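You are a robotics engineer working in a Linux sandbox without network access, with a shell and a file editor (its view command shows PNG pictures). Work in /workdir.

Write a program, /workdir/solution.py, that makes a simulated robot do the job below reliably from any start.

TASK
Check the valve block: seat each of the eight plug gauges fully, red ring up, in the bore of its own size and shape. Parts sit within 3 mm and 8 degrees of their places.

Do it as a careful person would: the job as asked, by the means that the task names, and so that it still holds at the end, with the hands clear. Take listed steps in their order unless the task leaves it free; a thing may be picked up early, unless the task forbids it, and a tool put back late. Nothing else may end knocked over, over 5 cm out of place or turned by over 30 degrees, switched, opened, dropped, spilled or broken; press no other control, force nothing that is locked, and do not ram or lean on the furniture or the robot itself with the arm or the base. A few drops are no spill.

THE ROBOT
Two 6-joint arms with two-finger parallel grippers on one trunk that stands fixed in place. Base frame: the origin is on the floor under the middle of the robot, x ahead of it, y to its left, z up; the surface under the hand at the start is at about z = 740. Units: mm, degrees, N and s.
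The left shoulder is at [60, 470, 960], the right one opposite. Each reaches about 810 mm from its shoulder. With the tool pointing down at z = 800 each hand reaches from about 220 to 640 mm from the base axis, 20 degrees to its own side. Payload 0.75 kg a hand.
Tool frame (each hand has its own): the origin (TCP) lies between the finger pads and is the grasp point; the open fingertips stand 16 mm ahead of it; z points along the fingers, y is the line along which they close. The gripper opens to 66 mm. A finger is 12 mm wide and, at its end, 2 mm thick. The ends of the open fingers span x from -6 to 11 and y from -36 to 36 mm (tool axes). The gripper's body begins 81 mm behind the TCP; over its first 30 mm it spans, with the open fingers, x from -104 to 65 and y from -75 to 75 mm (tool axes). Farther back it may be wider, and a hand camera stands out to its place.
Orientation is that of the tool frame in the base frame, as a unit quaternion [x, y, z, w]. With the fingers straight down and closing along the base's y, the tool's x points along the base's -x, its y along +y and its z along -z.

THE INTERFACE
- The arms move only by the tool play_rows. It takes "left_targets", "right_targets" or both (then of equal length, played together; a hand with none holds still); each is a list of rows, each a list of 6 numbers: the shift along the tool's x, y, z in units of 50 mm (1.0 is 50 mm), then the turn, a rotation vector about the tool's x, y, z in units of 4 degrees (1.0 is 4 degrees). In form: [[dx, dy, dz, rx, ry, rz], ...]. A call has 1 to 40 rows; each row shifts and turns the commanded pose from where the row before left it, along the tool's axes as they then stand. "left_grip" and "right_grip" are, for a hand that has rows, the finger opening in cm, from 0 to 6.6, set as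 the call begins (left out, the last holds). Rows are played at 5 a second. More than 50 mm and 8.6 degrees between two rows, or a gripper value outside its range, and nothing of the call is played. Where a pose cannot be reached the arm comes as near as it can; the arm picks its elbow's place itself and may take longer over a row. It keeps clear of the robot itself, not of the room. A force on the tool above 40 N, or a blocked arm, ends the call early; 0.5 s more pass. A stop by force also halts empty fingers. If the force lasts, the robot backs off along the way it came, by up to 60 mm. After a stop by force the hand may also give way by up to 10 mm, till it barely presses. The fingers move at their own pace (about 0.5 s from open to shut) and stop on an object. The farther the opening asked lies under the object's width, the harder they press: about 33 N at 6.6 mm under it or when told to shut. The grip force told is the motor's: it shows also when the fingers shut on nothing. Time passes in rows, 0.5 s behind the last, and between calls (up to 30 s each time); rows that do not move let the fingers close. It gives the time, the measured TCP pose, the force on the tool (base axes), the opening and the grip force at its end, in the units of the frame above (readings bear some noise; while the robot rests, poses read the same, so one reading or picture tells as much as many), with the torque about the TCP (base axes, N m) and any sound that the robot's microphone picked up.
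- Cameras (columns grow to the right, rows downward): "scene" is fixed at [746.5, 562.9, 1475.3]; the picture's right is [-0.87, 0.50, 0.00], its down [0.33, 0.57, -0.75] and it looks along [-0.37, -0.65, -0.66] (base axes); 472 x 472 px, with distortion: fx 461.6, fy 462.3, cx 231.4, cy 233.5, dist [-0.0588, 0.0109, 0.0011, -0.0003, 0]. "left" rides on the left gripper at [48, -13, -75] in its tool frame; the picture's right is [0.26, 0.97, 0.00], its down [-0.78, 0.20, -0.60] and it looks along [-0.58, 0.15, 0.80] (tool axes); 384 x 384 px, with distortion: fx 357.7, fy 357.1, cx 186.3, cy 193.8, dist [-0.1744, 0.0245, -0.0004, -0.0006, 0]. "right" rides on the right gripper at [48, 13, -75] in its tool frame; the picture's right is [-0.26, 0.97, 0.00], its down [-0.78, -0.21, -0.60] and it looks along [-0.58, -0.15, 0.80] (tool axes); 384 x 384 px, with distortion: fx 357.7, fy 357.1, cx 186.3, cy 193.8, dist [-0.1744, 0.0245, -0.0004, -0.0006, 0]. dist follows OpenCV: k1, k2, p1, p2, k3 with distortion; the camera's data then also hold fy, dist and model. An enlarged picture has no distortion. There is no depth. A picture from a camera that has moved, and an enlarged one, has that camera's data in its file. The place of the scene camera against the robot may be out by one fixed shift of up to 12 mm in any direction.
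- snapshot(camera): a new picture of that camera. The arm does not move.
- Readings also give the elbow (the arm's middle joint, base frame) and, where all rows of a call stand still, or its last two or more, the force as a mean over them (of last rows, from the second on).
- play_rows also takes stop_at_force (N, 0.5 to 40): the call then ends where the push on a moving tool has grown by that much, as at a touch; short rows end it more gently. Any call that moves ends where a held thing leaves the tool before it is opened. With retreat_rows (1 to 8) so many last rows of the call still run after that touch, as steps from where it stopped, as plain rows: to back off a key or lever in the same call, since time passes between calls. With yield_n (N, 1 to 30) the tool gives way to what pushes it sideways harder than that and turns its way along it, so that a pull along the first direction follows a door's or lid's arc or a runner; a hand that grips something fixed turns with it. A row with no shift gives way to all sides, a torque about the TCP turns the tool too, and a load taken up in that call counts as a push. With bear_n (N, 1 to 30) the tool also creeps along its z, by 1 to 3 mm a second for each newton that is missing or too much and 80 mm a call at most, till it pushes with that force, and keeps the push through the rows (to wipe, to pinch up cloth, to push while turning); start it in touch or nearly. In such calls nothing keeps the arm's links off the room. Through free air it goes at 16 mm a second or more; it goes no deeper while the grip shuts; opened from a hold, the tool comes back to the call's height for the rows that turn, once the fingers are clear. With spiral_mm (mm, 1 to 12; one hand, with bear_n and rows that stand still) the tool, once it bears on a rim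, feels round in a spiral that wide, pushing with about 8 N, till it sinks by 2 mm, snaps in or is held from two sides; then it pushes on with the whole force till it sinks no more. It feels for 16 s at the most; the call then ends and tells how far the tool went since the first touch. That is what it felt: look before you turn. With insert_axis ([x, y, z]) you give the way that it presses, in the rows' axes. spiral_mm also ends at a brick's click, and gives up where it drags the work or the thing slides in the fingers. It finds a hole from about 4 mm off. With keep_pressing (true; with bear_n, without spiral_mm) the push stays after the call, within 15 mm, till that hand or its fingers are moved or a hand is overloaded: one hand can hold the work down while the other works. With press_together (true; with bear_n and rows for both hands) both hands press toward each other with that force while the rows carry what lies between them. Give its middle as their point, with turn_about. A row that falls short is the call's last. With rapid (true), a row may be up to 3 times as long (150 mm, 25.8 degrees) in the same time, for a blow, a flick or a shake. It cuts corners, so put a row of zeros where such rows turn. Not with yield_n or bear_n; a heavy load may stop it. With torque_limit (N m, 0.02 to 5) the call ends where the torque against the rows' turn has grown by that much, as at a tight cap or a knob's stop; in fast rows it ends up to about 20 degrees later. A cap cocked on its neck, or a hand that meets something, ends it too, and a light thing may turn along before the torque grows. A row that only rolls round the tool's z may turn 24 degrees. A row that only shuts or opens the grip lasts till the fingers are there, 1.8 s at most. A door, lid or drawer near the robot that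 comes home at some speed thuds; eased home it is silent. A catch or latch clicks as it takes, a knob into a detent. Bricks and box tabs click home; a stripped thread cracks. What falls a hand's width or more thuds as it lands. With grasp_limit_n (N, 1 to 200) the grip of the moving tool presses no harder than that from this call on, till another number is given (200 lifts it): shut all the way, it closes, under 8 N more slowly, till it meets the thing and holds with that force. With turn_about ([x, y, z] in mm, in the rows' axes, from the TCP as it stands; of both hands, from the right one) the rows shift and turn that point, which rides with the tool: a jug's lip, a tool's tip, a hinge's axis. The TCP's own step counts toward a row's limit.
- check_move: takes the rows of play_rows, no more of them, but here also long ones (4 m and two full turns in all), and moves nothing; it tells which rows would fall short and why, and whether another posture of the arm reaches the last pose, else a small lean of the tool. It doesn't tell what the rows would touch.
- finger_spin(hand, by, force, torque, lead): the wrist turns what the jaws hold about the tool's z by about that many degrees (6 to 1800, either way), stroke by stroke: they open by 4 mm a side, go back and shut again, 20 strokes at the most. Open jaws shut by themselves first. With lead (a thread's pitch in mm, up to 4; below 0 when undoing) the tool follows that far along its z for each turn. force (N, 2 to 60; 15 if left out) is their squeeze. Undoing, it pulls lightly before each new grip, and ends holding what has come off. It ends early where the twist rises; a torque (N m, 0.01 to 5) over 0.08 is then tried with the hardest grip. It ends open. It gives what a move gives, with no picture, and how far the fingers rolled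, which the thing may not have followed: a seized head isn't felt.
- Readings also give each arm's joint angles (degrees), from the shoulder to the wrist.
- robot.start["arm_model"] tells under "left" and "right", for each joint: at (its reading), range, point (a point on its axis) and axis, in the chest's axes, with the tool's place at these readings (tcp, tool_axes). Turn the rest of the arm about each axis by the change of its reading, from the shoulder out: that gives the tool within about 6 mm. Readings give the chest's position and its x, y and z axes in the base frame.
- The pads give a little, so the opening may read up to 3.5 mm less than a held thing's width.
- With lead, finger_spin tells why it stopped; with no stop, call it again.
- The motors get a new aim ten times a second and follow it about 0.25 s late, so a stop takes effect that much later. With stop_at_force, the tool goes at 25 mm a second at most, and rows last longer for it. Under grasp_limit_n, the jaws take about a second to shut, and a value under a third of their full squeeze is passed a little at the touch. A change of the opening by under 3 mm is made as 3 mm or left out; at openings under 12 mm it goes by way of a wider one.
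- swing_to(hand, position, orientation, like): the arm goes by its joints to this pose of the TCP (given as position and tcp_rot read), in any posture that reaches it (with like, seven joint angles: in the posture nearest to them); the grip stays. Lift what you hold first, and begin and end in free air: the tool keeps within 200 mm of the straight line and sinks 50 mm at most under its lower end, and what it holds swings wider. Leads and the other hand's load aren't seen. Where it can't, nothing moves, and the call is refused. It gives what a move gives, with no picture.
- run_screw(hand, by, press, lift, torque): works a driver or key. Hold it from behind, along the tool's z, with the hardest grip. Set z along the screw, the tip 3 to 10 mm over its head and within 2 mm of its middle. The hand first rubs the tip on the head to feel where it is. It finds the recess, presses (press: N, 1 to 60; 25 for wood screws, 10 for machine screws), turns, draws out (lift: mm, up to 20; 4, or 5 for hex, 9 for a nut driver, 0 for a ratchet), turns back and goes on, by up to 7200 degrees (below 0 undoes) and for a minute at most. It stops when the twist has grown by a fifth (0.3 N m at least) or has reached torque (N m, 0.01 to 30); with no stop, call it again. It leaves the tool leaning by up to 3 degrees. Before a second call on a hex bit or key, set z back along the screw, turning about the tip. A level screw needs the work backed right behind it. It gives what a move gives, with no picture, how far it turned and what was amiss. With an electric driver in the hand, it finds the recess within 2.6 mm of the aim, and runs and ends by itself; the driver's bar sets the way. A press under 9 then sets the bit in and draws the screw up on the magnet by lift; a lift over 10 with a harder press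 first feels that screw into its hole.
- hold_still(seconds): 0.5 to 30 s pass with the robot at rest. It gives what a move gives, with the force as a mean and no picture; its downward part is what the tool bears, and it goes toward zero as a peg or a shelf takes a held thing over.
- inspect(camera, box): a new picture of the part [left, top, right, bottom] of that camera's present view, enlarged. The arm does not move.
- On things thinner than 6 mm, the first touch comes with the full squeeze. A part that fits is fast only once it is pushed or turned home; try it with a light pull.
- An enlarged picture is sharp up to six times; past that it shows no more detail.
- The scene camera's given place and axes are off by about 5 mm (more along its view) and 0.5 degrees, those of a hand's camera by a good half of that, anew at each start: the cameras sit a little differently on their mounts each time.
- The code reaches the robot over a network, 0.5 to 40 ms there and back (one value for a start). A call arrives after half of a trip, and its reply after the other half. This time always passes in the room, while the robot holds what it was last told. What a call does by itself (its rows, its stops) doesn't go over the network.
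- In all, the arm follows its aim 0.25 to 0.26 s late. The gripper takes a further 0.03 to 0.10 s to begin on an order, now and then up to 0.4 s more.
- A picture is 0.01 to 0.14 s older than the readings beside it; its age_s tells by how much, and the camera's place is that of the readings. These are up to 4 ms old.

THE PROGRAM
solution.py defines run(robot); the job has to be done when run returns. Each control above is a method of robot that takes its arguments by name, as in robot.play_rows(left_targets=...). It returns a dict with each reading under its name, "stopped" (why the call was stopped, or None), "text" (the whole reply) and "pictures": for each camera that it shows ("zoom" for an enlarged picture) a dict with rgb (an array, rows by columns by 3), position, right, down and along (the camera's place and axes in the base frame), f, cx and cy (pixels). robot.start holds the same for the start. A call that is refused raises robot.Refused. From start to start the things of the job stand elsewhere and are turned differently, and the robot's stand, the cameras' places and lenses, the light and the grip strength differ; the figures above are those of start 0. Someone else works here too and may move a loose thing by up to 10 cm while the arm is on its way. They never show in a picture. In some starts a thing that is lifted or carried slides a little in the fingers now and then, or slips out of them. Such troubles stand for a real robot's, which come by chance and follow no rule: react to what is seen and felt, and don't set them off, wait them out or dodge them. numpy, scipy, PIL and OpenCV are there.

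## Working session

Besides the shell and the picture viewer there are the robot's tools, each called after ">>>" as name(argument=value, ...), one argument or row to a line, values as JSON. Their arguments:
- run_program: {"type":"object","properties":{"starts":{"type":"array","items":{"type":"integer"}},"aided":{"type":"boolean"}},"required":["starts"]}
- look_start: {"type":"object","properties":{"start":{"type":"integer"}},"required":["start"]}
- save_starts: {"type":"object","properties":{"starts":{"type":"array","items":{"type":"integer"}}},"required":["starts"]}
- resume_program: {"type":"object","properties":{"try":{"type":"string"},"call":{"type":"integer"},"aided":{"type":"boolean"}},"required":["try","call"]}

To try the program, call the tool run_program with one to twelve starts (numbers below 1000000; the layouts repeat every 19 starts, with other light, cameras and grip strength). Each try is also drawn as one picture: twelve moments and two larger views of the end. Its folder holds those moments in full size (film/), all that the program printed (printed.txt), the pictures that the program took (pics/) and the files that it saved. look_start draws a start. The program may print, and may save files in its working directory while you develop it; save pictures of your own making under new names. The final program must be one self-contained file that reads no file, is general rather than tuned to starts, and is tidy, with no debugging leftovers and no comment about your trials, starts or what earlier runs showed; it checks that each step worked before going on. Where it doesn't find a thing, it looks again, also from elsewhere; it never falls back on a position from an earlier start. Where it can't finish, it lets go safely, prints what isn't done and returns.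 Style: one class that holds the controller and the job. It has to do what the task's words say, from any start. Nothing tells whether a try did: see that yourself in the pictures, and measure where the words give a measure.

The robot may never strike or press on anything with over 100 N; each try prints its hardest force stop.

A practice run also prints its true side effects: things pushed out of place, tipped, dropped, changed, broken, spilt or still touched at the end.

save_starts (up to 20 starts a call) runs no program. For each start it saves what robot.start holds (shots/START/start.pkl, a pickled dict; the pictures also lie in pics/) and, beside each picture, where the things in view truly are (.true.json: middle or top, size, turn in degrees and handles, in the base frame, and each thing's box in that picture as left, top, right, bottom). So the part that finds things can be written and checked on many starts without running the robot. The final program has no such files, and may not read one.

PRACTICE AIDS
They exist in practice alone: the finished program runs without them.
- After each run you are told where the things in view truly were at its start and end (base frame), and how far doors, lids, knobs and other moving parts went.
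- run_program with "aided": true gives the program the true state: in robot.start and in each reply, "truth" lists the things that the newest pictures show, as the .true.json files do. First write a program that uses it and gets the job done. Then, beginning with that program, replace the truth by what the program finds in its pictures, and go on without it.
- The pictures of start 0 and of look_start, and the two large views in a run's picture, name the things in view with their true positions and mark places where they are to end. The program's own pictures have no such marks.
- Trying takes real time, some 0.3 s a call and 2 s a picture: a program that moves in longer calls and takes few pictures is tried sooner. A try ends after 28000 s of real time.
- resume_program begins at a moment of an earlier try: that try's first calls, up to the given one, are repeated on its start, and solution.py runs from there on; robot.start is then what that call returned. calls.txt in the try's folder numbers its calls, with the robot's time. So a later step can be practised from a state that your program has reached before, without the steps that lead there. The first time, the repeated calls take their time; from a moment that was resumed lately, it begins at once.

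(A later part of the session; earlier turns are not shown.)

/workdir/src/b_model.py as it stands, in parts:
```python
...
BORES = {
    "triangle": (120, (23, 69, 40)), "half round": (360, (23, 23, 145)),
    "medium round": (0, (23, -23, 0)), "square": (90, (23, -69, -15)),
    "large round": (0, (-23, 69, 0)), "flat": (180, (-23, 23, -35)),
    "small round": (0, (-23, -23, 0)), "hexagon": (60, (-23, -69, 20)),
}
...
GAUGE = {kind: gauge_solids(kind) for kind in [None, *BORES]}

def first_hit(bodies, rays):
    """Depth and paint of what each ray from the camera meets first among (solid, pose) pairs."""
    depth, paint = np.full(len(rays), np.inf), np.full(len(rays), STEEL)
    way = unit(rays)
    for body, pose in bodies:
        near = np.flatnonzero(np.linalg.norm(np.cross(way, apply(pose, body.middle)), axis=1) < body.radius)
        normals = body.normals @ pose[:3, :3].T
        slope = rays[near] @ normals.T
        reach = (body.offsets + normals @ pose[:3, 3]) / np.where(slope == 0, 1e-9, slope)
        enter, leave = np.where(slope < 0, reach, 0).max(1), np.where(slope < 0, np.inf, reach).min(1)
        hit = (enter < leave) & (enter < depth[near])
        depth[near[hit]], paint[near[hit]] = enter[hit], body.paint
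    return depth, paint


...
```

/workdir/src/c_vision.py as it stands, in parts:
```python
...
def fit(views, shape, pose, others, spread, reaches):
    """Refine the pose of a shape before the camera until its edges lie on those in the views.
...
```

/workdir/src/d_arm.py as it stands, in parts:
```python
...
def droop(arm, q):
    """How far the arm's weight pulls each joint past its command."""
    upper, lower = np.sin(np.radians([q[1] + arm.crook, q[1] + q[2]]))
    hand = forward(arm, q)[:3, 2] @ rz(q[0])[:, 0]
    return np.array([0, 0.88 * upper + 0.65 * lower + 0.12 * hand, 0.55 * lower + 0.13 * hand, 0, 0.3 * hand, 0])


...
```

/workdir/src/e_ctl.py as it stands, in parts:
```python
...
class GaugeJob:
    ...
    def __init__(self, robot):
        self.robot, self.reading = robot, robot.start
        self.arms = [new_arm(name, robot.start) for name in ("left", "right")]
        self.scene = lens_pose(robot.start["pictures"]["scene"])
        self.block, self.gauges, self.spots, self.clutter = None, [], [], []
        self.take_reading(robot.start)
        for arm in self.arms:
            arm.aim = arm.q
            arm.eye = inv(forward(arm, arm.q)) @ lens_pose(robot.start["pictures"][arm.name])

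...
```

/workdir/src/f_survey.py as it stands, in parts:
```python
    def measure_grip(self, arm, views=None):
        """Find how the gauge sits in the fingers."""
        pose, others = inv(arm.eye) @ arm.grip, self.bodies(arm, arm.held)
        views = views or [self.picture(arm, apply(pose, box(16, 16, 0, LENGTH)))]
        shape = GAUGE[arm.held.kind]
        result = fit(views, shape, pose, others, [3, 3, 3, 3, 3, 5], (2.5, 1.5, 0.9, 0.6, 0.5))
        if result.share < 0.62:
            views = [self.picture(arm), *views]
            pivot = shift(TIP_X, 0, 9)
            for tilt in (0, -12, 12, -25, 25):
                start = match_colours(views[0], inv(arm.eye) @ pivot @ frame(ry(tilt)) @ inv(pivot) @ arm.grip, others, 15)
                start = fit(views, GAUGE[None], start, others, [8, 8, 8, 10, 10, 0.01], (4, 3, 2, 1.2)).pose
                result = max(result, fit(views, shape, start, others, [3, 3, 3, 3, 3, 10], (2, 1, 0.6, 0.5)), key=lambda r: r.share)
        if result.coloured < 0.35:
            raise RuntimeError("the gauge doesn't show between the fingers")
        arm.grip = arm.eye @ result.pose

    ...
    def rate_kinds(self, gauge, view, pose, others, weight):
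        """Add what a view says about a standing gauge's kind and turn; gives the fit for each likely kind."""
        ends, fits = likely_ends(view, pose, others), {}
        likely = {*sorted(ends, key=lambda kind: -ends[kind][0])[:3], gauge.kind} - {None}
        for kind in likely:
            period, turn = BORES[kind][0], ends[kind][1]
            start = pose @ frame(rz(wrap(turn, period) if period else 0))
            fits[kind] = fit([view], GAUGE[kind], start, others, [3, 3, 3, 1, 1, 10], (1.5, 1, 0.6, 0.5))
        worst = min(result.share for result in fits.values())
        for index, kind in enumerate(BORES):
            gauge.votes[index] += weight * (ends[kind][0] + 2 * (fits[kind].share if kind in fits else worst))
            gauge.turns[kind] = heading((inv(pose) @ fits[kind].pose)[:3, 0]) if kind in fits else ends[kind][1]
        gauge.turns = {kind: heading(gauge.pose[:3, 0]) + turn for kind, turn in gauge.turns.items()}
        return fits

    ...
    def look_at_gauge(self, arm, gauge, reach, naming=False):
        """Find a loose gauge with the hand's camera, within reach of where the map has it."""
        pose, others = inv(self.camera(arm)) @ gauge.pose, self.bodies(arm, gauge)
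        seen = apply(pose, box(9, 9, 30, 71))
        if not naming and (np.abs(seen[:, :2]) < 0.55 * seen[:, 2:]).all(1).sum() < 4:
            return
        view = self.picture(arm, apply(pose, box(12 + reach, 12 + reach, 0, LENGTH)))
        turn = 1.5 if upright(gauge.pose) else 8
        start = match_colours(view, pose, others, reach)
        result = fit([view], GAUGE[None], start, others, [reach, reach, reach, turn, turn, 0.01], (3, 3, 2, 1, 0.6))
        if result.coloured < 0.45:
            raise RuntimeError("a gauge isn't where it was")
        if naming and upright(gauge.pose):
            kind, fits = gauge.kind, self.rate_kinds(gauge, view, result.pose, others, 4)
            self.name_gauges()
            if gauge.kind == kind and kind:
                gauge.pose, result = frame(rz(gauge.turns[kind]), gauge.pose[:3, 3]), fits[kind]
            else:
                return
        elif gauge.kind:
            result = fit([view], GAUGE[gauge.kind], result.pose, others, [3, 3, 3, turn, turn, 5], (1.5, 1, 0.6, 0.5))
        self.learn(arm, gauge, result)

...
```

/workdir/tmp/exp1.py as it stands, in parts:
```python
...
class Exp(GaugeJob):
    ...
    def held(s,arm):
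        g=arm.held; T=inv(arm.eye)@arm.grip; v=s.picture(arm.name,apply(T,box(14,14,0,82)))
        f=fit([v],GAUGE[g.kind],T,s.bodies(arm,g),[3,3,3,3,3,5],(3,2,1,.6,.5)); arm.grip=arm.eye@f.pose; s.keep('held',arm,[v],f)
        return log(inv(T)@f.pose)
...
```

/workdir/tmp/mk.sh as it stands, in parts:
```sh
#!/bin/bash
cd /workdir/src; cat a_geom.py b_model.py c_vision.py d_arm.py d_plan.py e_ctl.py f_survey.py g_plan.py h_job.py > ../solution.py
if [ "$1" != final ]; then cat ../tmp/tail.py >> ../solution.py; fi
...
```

View /workdir/runs/024_start1/film.png

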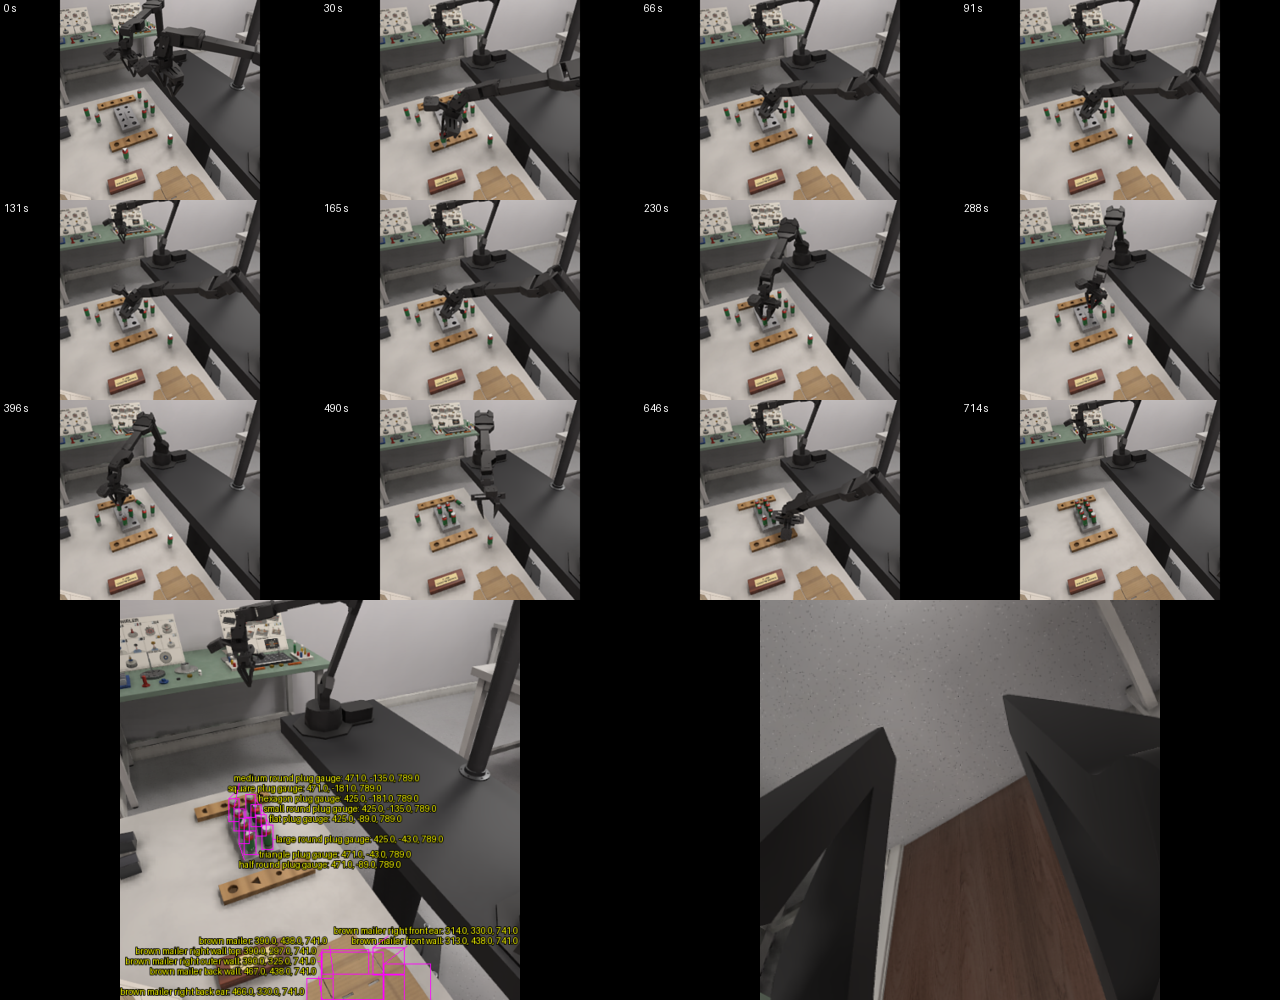

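```bash
cd /workdir; ls runs/024_start1; cat runs/024_start1/printed.txt | tail -20; grep -n -i "stopped\|left the" runs/024_start1/calls.txt | head; head -5 runs/024_start1/calls.txt | cut -c1-200; awk '/^SEAT medium/,/->/' runs/023_start15/trace.txt | cut -c1-150
```

```text
calls.txt
film
film.png
pics
printed.txt
solution.py
Looking again: the right arm was stopped: stopped in row 5 (right hand): the held thing left the tool; the commanded pose is now the measured one
Looking again: the right arm was stopped: stopped in row 5 (right hand): the held thing left the tool; the commanded pose is now the measured one
Looking again: the right arm was stopped: stopped in row 8 (right hand): the held thing left the tool; the commanded pose is now the measured one
Looking again: a gauge isn't where it was
All eight gauges are seated.
1 4.2 s play_rows
2 7.9 s play_rows
3 7.9 s inspect
4 8.9 s inspect
5 9.0 s inspect
SEAT medium round t=69 c=80
    #64 measure_grip medium round n200 s0.86 c0.86 [-0.   0.1 -0.1  0.1  0.   1.8]
    #65 look_at_block block n530 s0.58 c0.00 [-0.9  2.1 -2.4  0.4  0.1 -0.1]
    #66 look_at_block block n530 s0.58 c0.00 [ 0.5 -0.   0.5 -0.1 -0.4 -0. ]
    #67 measure_grip medium round n193 s0.91 c0.94 [ 0.  -0.1 -0.  -0.1 -0.  -1. ]
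    play 88 3 free tip [-0.  -0.6 24.1 -0.2 -0.1 -0.4]  
    play 89 7 stroke tip [ 1.5 -0.1  7.2  0.1  0.1 -0.4]  
    #68 measure_grip medium round n200 s0.90 c0.88 [-0.   0.2  0.1  0.1 -0.1 -0.8]
    #69 look_at_block block n91 s0.74 c0.00 [-0.3 -0.5  0.2 -0.1 -0.  -0. ]
    play 95 7 stroke tip [-1.3 -1.   2.7 -0.  -0.1 -0.2]  
    play 96 7 stroke tip [-0.6 -0.8  2.3  0.  -0.   0.3]  
    play 97 7 stroke tip [ 0.5  0.1  2.5 -0.1 -0.  -0. ]  
    play 98 2 push tip [ 0.8 -1.3 -1.8 -0.5 -0.   0.1]  
    #70 measure_grip medium round n197 s0.88 c0.88 [-0.5  0.9 -0.1  0.9  0.5  1.5]
    play 100 2 push tip [-0.4  1.   5.3  0.9  0.9  1.6]  
    #71 measure_grip medium round n199 s0.90 c0.88 [ 0.7 -0.8  0.1 -0.8 -0.7 -1.9]
    #72 look_at_block block n95 s0.75 c0.00 [-0.1  0.4 -0.1  0.   0.1 -0. ]
    play 106 7 stroke tip [ 0.3  1.1  2.2  0.2  0.1 -0. ]  
    play 107 7 stroke tip [-1.2 -0.8  2.5 -0.1 -0.2 -0. ]  
    play 108 7 stroke tip [0.7 0.7 1.7 0.1 0.2 0. ]  
    play 109 7 stroke tip [-0.4 -0.7  3.7 -0.  -0.2  0.1]  
    play 110 3 push tip [ 0.4 -1.7 -1.7 -0.2 -0.3  0.1]  
    #73 measure_grip medium round n195 s0.89 c0.89 [-0.6  1.1 -0.   1.1  0.6  1.5]
    play 112 2 push tip [-0.9  0.8  6.   1.4  0.7  1.7]  
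    #74 measure_grip medium round n197 s0.91 c0.89 [ 0.9 -1.2  0.1 -1.2 -0.9 -1.6]
    #75 look_at_block block n97 s0.75 c0.41 [ 0.2 -0.2  0.4 -0.   0.1 -0. ]
    play 118 7 stroke tip [ 2.3  1.   2.3 -0.   0.1  0.3]  
    play 119 7 stroke tip [-0.1 -0.3  1.7 -0.1 -0.1 -0.4]  
    play 120 7 stroke tip [ 0.9 -1.3  3.  -0.1  0.   0.1]  
    play 121 7 stroke tip [ 1.3  1.1  1.8  0.2 -0.  -0.1]  
    play 122 2 push tip [ 1.8 -0.2 -0.7 -0.1 -0.1 -0.1]  
    #76 measure_grip medium round n200 s0.91 c0.91 [-0.2  0.1 -0.1  0.2  0.2  1.9]
    play 124 2 push tip [0.8 0.6 6.5 0.4 0.5 1.8]  
    #77 measure_grip medium round n199 s0.90 c0.87 [ 0.1  0.2  0.1  0.1 -0.1 -1.9]
    #78 look_at_block block n93 s0.74 c0.00 [-0.2  0.1 -0.3  0.  -0.  -0.1]
    play 130 7 stroke tip [ 0.   0.3  3.1 -0.1  0.2  0.3]  
    play 131 7 stroke tip [ 0.   1.1  3.   0.1 -0.1 -0.3]  
    play 132 2 push tip [ 0.4 -0.5 -1.9 -0.1 -0.2 -0.3]  
    #79 measure_grip medium round n194 s0.92 c0.92 [-0.  -0.  -0.  -0.   0.  -1.4]
    play 134 2 push tip [ 0.6  0.7  4.6  0.2 -0.1 -1.7]  
    #80 measure_grip medium round n197 s0.90 c0.88 [ 0.3 -0.2  0.1 -0.3 -0.3 -0.7]
    #81 look_at_block block n97 s0.74 c0.00 [ 0.2 -0.2  0.  -0.   0.1 -0.1]
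    play 140 7 stroke tip [-2.3  0.4  1.4  0.2  0.1  0. ]  
    play 141 7 stroke tip [-1.1  0.2  2.3  0.1 -0.1  0.1]  
    play 142 2 push tip [-0.1  0.1 -4.6 -0.  -0.1  0.2]  
    #82 measure_grip medium round n194 s0.87 c0.92 [ 0.1 -0.1 -0.  -0.1 -0.1  0.1]
    play 144 5 push tip [ -0.4  -0.5 -17.9  -0.1   0.1   0.4]  
    #83 measure_grip medium round n198 s0.78 c0.89 [-0.1  0.  -0.1  0.1  0.1  3. ]
  -> released
```

```bash
cd /workdir; for s in 15 7 5; do grep -B2 "released" runs/023_start$s/trace.txt | grep -v "released\|^--" | paste - - | sed 's/  */ /g' | cut -c1-170; done; echo; awk '/^PICK medium/,/^SEAT medium/' runs/023_start7/trace.txt | cut -c1-150; echo; grep -B8 "isn't where" runs/023_start5/trace.txt | grep "#" | cut -c1-120;  grep -A6 "^PICK square left" runs/023_start5/trace.txt | tail -6 | cut -c1-120
```

```text
 play 66 5 push tip [ -0. -0.4 -17.7 -0.1 0.1 -0.1] 	 #54 measure_grip square n213 s0.78 c0.86 [-0. 0.1 0. 0.1 0. 0.1]
 play 144 5 push tip [ -0.4 -0.5 -17.9 -0.1 0.1 0.4] 	 #83 measure_grip medium round n198 s0.78 c0.89 [-0.1 0. -0.1 0.1 0.1 3. ]
 play 202 5 push tip [ -0.6 0.3 -17.7 -0.2 -0.1 -0. ] 	 #108 measure_grip hexagon n211 s0.73 c0.72 [ 0.2 -0.6 0. -0.6 -0.1 0.5]
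 play 234 5 push tip [ -0.5 -0.6 -17.7 -0. 0.2 -0. ] 	 #124 measure_grip flat n221 s0.69 c0.78 [ 0. 0.8 -0.2 0.8 -0.1 0.2]
 play 269 5 push tip [ 0.3 0.5 -17.6 0.1 -0.1 0.2] 	 #141 measure_grip triangle n213 s0.76 c0.84 [-0.1 -0.1 -0. -0.1 0.1 0.1]
 play 302 5 push tip [ 0.6 -1.1 -17.7 -0.2 -0. 0.2] 	 #157 measure_grip large round n208 s0.72 c0.75 [-0.7 0.8 0.1 0.7 0.6 -0.4]
 play 344 5 push tip [ 0.4 -0.5 -17.7 0.1 -0.1 0. ] 	 #176 measure_grip small round n190 s0.77 c0.82 [-0.1 0. -0. 0. 0.1 1.3]
 play 410 5 push tip [ 0.9 -0.5 -17.3 -0.2 -0.1 -0.1] 	 #210 measure_grip half round n180 s0.80 c0.90 [-0.7 0.4 -0.1 0.3 0.6 0.3]
 play 112 5 push tip [ -0.6 0.5 -17.3 -0.1 0. -0.1] 	 #74 measure_grip triangle n194 s0.78 c0.89 [-0.1 -0.2 0. -0.2 0.1 -0. ]
 play 144 5 push tip [ -0.2 -0.8 -18.7 -0.1 0.1 0.1] 	 #91 measure_grip half round n190 s0.76 c0.87 [ 0.2 0.1 -0. 0.1 -0.1 0. ]
 play 181 5 push tip [ 0.5 0.4 -17.8 0.1 -0.1 0.2] 	 #115 measure_grip medium round n195 s0.75 c0.90 [-0.2 -0.3 0. -0.4 0.3 -1.5]
 play 213 5 push tip [ -0.4 -0.3 -17.7 0.2 0.2 -0.3] 	 #131 measure_grip flat n220 s0.72 c0.91 [-0.1 -0.2 -0. -0.2 0.1 0.1]
 play 283 5 push tip [ 0.2 -0.2 -17.6 -0. 0.1 -0. ] 	 #176 measure_grip hexagon n221 s0.67 c0.75 [-0.1 0.1 -0. 0.1 0.1 -0.3]
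 play 349 5 push tip [ 0.8 0.9 -18.1 0.1 -0. 0. ] 	 #209 measure_grip large round n207 s0.78 c0.86 [-0.4 -0.8 0.1 -0.6 0.3 -2.4]
 play 408 5 push tip [ -0.1 0.3 -17.4 0.2 0.2 0.1] 	 #241 measure_grip square n197 s0.76 c0.82 [ 0.2 0.2 -0. 0.2 -0.2 -0.3]
 play 470 5 push tip [ 0.1 0.1 -17.4 0.1 0.1 0.3] 	 #273 measure_grip small round n196 s0.71 c0.83 [-0.1 0.2 -0.1 0.2 0.1 -0.1]
 play 84 5 push tip [ -0.1 -0.7 -18. 0.1 0.1 -0.1] 	 #91 measure_grip half round n192 s0.82 c0.93 [ 0.2 0.1 -0. 0.1 -0.2 -0.4]
 play 116 5 push tip [ -0.3 0.3 -17.9 0.2 0.1 -0.1] 	 #107 measure_grip flat n221 s0.67 c0.75 [-0. -0.1 0. -0.1 0. -0. ]
 play 170 5 push tip [ 0.3 0.3 -17.7 -0. 0. 0. ] 	 #129 measure_grip triangle n194 s0.68 c0.76 [ 0.1 0. 0. 0.1 -0. -0.1]
 play 205 5 push tip [ -0.2 -0.3 -17.9 0. -0.2 0.1] 	 #145 measure_grip medium round n184 s0.83 c0.92 [ 0. 0. -0.1 0. 0. -0.6]
 play 241 5 push tip [ -0.3 -0. -17.8 -0.1 0. 0.1] 	 #161 measure_grip small round n194 s0.78 c0.90 [-0.2 -0.4 -0. -0.3 0.2 0.2]
 play 275 5 push tip [ -0.2 0.5 -17.5 0.3 -0.1 -0. ] 	 #177 measure_grip hexagon n222 s0.80 c0.90 [ 0. 0. -0. 0. 0. 0.2]
 play 383 5 push tip [ -0.5 0. -17.9 0. 0.1 0.2] 	 #235 measure_grip square n199 s0.76 c0.80 [-0.1 -0. -0.2 -0.1 0.1 0.1]
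 play 446 5 push tip [ 0.2 0.3 -17.9 -0. -0. 0.2] 	 #266 measure_grip large round n201 s0.69 c0.64 [-0.3 0.1 -0. 0.1 0.2 -2.8]

PICK medium round right lean 20 az -0 [ 580.5 -195.4  740. ] t=155 c=147
    #92 look_at_gauge None n110 s0.81 c0.81 [-1.2 -1.7 -1.5  0.1  0.   0. ]
    #93 rate_kinds medium round n218 s0.77 c0.87 [ 0.3  0.6  1.2 -0.2  0.2 27.2]
    #94 rate_kinds square n220 s0.62 c0.81 [ 0.2  0.1  0.4 -0.1  0.1 -0.8]
    #95 rate_kinds half round n218 s0.55 c0.74 [-0.1 -0.1 -0.4  0.2 -0.  -2.5]
PICK medium round right lean 20 az 2 [ 581.5 -195.2  740. ] t=159 c=149
    #96 look_at_gauge None n110 s0.80 c0.80 [-1.  -1.  -1.7  0.2 -0.3 -0. ]
    #97 rate_kinds medium round n228 s0.75 c0.82 [  0.5   0.7   1.2  -0.3   0.3 -16.9]
    #98 rate_kinds square n222 s0.58 c0.79 [ 0.2  0.2  0.4 -0.1  0.1  2.7]
    #99 rate_kinds half round n219 s0.58 c0.81 [-0.2  0.3 -0.6 -0.2 -0.2  1.6]
PICK medium round right lean 20 az -0 [ 582.2 -195.   740. ] t=162 c=151
    #100 look_at_gauge None n110 s0.80 c0.80 [-0.1 -0.4 -0.9  0.2 -0.1  0. ]
    #101 rate_kinds medium round n218 s0.73 c0.85 [ 0.3  0.6  1.1 -0.3  0.2  2.4]
    #102 rate_kinds square n220 s0.60 c0.82 [ 0.3  0.2  0.7 -0.2  0.2 -0.8]
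    #103 rate_kinds half round n218 s0.54 c0.76 [ 0.   0.2  0.3 -0.1  0.1 -5.4]
    #104 look_at_gauge None n94 s0.80 c0.80 [ 0.3  0.2  1.9 -0.2  0.1  0. ]
    #105 look_at_gauge medium round n171 s0.91 c0.91 [ 0.3  0.3  0.2  0.2 -0.2  1.1]
    play 158 6 free  OFF [-6.7 -2.  -2.4  0.2 -0.7  0.2] q [27.1 45.7 68.9  0.  45.7 -5.2] 
    #106 look_at_gauge None n108 s0.82 c0.82 [-0.2 -0.2 -0.4  0.1  0.   0. ]
    #107 look_at_gauge medium round n202 s0.86 c0.91 [ 0.2  0.   0.2 -0.1 -0.  -1.1]
    play 161 5 push   gap 22.1
    #108 measure_grip medium round n195 s0.85 c0.86 [-0.2 -0.  -0.2 -0.5 -0.6  0.1]
SEAT medium round t=177 c=163

    #176 measure_grip hexagon n222 s0.88 c0.94 [-0.1  0.  -0.   0.   0.   0.1]
    #177 measure_grip hexagon n222 s0.80 c0.90 [ 0.   0.  -0.   0.   0.   0.2]
    #177 find_fingers fingers n88 s0.96 c0.00 [-0.9 -0.4 -0.4  0.1  0.1 -0.2]
    #178 look_at_block block n447 s0.15 c0.00 [-0.2  1.5  0.3 -0.4 -0.6 -0.2]
    #179 look_at_block block n505 s0.31 c0.00 [-0.9  1.2  2.4 -0.8  0.4  0.3]
    #188 rate_kinds square n250 s0.79 c0.82 [ 0.3  0.1 -0.4  0.  -0.  -0.8]
    #188 find_fingers fingers n87 s0.98 c0.00 [ 1.7 -0.5 -2.4  0.   0.  -0. ]
    #189 look_at_block block n422 s0.13 c0.00 [ 0.5 -1.  -0.8  0.8  0.2 -0.8]
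    #190 look_at_block block n587 s0.29 c0.00 [0.5 0.8 1.4 0.1 1.4 0.6]
    play 306 21 free  OFF [ 2.4 -1.7 -6.1  0.4 -0.3  0.4] q [-57.7  37.1  62.1  -0.4  75.5   0.5] 
    #199 find_fingers fingers n87 s0.98 c0.00 [ 1.7 -0.5 -2.4 -0.   0.  -0. ]
    #200 look_at_block block n382 s0.11 c0.00 [ 1.9 -1.2 -1.5  0.7  0.5 -0.2]
    #201 look_at_block block n583 s0.48 c0.00 [-1.5  1.1  3.1 -1.  -0.1 -0.6]
    #202 look_at_gauge None n122 s0.76 c0.76 [-0.6 -0.7  0.4 -0.6  0.4 -0. ]
    #203 rate_kinds medium round n244 s0.55 c0.83 [ 0.  -0.1  0.5  0.5 -0.2 -2.6]
```

```bash
cd /workdir; for s in 15 7 5; do awk '/^STAND/{f=1} /^PICK/{f=0} f' runs/023_start$s/trace.txt | grep -v measure_grip | cut -c1-130; done
```

```text
STAND half round [341.   68.3 740. ] t=349 c=366
    play 369 4 free tip [ 2.  -1.9 27.4  0.2 -0.5 -0.4]  
    play 371 7 stroke tip [ 0.4 -0.   6.4 -0.1 -0.1 -0.2]  
    play 372 4 push tip [ 2.1  1.  -0.1  0.  -0.4  0.1]  
    play 374 7 stroke tip [-0.1 -0.9  3.4 -0.  -0.1  0.1]  
    play 376 2 push tip [ 0.4 -0.9 -0.2 -0.1 -0.2  0.1]  
    #192 look_at_gauge None n110 s0.81 c0.81 [-0.1  0.2 -0.   0.  -0.1 -0. ]
    #193 look_at_gauge half round n205 s0.93 c0.91 [ 0.1  0.  -0.2 -0.   0.1 -0. ]
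STAND triangle [ 339.9 -288.2  740. ] t=35 c=38
    play 41 5 free tip [ 1.5 -1.7 23.9  0.   0.1  0.1]  
    play 43 7 stroke tip [-0.9  0.6  7.5  0.2 -0.1  0.3]  
    play 44 4 push tip [ 0.2  0.9 -1.2 -0.2  0.1 -0.2]  
    play 46 7 stroke tip [ 2.2 -0.   1.4 -0.2 -0.3 -0.2]  
    play 48 1 push tip [ 2.6 -0.7 -1.  -0.4 -0.5 -0.2]  
    #48 look_at_gauge None n120 s0.71 c0.71 [ 0.5 -0.2  0.3 -0.3 -0.1 -0. ]
    #49 look_at_gauge triangle n187 s0.83 c0.77 [-0.  -0.1 -0.1  0.2  0.   0. ]
STAND large round [336.9 -54.2 740. ] t=330 c=305
    play 308 5 free tip [ 2.3 -0.8 25.2 -0.1 -0.3 -0.3]  
    play 310 7 stroke tip [-0.1  2.3  8.2 -0.1 -0.1  0.5]  
    play 311 5 push tip [ 1.6 -1.  -0.7 -0.4 -0.2 -0. ]  
    play 313 7 stroke tip [ 0.6  1.  -0.1 -0.   0.1 -0. ]  
    play 315 1 push tip [ 0.9  0.9 -0.4 -0.1  0.   0.2]  
    #192 look_at_gauge None n110 s0.66 c0.66 [ 0.  -0.3 -0.3  0.4  0.6  0. ]
    #193 look_at_gauge large round n220 s0.81 c0.81 [ 0.4 -0.2  0.5 -0.4 -0.7 -0.7]
STAND square [342.9   2.8 740. ] t=408 c=365
    play 368 4 free tip [ 2.2 -0.9 26.8 -0.3 -0.2  0.3]  
    play 370 7 stroke tip [ 2.1  1.   7.6  0.  -0.2 -0. ]  
    play 371 4 push tip [ 1.1  0.9 -0.6 -0.   0.1  0.7]  
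    play 373 7 stroke tip [-2.1  1.2  0.   0.2  0.5  0. ]  
    play 375 1 push tip [-2.2  1.5 -0.3  0.2  0.5  0.2]  
    #223 look_at_gauge None n108 s0.80 c0.80 [ 0.4 -0.3 -0.9  0.2 -0.  -0. ]
    #224 look_at_gauge square n231 s0.88 c0.89 [-0.1  0.1  0.4 -0.  -0.1 -0.1]
STAND small round [337.8 -54.8 740. ] t=477 c=423
    play 426 5 free tip [-0.8  0.5 24.3  0.1  0.1  0.1]  
    play 428 7 stroke tip [ 0.8 -0.9  6.1 -0.1 -0.   0. ]  
    play 429 4 push tip [ 1.8 -2.8  0.7 -0.8 -0.5  0. ] OFF [-5.  -0.   0.   0.  -1.  -0.1] q [ 56.3  34.8 126.8   1.2 -46.7  -3.4
    play 431 7 stroke tip [-0.8  0.6  3.2 -0.1  0.  -0.2]  
    play 433 1 push tip [ 0.2  0.   0.6 -0.4 -0.1  0.5]  
    #255 look_at_gauge None n130 s0.79 c0.79 [ 0.4 -0.5 -0.3 -0.4 -0.1 -0. ]
    #256 look_at_gauge small round n211 s0.80 c0.78 [-0.1  0.3 -0.   0.4  0.1  0.1]
STAND square [309.1 -58.4 740. ] t=342 c=324
    play 327 5 free tip [-0.7 -0.2 25.9  0.3  0.1 -0.2]  
    play 329 7 stroke tip [-0.   2.   4.1 -0.4 -0.4  0.2]  
    play 330 3 push tip [-0.2  2.4  0.9  0.6  0.1  0. ] OFF [-4.1  0.9 -3.  -0.3 -0.5  0.2] q [-64.7  36.5  94.2   0.4  11.9  -2.5
    play 332 7 stroke tip [-1.6 -3.3  2.  -0.3  0.2 -0.1]  
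    play 334 1 push tip [-1.9 -3.3  0.9 -0.3  0.2 -0.2]  
    #215 look_at_gauge None n120 s0.75 c0.75 [-0.1  0.2  0.3 -0.3  0.1 -0. ]
    #216 look_at_gauge square n213 s0.91 c0.89 [-0.   0.   0.3  0.5 -0.1 -0.1]
STAND large round [306.1  -1.4 740. ] t=436 c=399
    play 402 4 free tip [-0.3 -1.2 27.8  0.1 -0.1 -0.6]  
    play 404 7 stroke tip [-3.3  3.   5.5 -0.2  0.1  0.6]  
    play 405 4 push tip [ 0.6  4.8  0.8  0.7 -0.5  0.4] OFF [-5.5  2.9 -0.3 -0.4 -0.8 -0.1] q [-62.   32.9 119.4  -4.6 -30.2   1.1
    play 407 7 stroke tip [ 0.3  1.   3.9  0.3 -0.1  0.3]  
    play 409 2 push tip [ 0.4  1.1  0.6  0.3 -0.2  1.4]  
    #249 look_at_gauge None n125 s0.72 c0.72 [ 0.5  0.4  0.8  0.9 -0.5 -0. ]
    #250 look_at_gauge large round n218 s0.79 c0.70 [-0.1 -0.1 -0.1 -0.3  0.2 -1.6]
```

```bash
cd /workdir; python3 - <<'E'
import re
def sub(f,a,b,n=1):
    s=open('src/'+f).read(); assert s.count(a)>=1,(f,a); 
    if n==1: assert s.count(a)==1,(f,a,s.count(a))
    open('src/'+f,'w').write(s.replace(a,b))
sub('e_ctl.py','''                arm.aim = arm.q
                raise''','''                arm.aim = arm.q + droop(arm, arm.q)
                raise''')
sub('b_model.py','''def first_hit(''','''def twist(kind, angle):
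    """How far a fit may turn a gauge about its axis: by this angle, or not at all where the turn doesn't show."""
    return angle if kind and BORES[kind][0] else 0.01


def first_hit(''')
sub('f_survey.py','''        shape = GAUGE[arm.held.kind]
        result = fit(views, shape, pose, others, [3, 3, 3, 3, 3, 5], (2.5, 1.5, 0.9, 0.6, 0.5))''','''        shape, turn = GAUGE[arm.held.kind], twist(arm.held.kind, 6)
        result = fit(views, shape, pose, others, [3, 3, 3, 3, 3, turn], (2.5, 1.5, 0.9, 0.6, 0.5))''')
sub('f_survey.py','''[3, 3, 3, 3, 3, 10], (2, 1, 0.6, 0.5))''','''[3, 3, 3, 3, 3, turn], (2, 1, 0.6, 0.5))''')
sub('f_survey.py','''[3, 3, 3, 1, 1, 10], (1.5, 1, 0.6, 0.5))''','''[3, 3, 3, 1, 1, twist(kind, 10)], (1.5, 1, 0.6, 0.5))''')
sub('f_survey.py','''[3, 3, 3, turn, turn, 5], (1.5''','''[3, 3, 3, turn, turn, twist(gauge.kind, 5)], (1.5''')
E
cat tmp/dev.py | head -60; cat tmp/s1.py
```

```text
import sys; sys.path.insert(0,'/workdir/tmp')
from u import *
for f in ('a_geom','b_model','c_vision'): exec(open(f'/workdir/src/{f}.py').read())
def campose(p):
    R=np.array([p['right'],p['down'],p['along']]).T; u,_,v=np.linalg.svd(R); return frame(u@v,p['position'])
def overlay(view,fits,s=2):
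    im=cv2.resize(np.clip(view.rgb,0,255).astype(np.uint8),None,fx=s,fy=s,interpolation=cv2.INTER_CUBIC)
    for f in fits:
        if not hasattr(f,'edges'): continue
        for u,r in zip(project(view,apply(f.pose,f.edges.points)),f.res):
            col=(255,0,255) if np.isnan(r) else (255,255,0) if abs(r)<.25 else (0,160,255)
            if np.abs(u).max()<3000: cv2.circle(im,tuple(np.round(((u+.5)*s-.5)*16).astype(int).tolist()),18,col,-1,shift=4,lineType=cv2.LINE_AA)
    return im
from dev import *
from f1 import undist
import time
for f in('d_arm','d_plan'): exec(open(f'../src/{f}.py').read())
ims=[]
for s in range(19):
    st=pickle.load(open(f'../shots/{s}/start.pkl','rb')); p=st['pictures']['scene']; C=campose(p); v=prepare(undist(p,p['f']*.985))
    t=json.load(open(f'../shots/{s}/pics/000_scene.true.json')); t=t if isinstance(t,list) else t['things']
    b=[x for x in t if x['name']=='valve block'][0]; t0=time.time()
    B=C@match_block(v,inv(C)@shift(*WORK_MIDDLE,BLOCK_TOP),300,range(0,360,4),[0]); t1=time.time()
    col=stray_colours(v,C,[],3); P=green_patches(v,C,col); sp=bare_spots(v,C,B)
    print(s,(B[:2,3]-b['centre'][:2]).round(),round(heading(B[:3,0])),'%.1fs'%(t1-t0),len(P),len(sp))
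    im=v.rgb.astype(np.uint8).copy(); im[col==GREEN]=(0,255,0); im[col==RED]=(255,0,0)
    for q in sp: cv2.circle(im,tuple(project(v,apply(inv(C),q)).round().astype(int).tolist()),5,(0,0,255),1)
    for q in P: cv2.circle(im,tuple(project(v,apply(inv(C),q)).round().astype(int).tolist()),2,(255,0,255),-1)
    ims.append(im[110:,:])
save('z.png',mont([cv2.resize(i,(400,306),interpolation=cv2.INTER_AREA) for i in ims],5))
```

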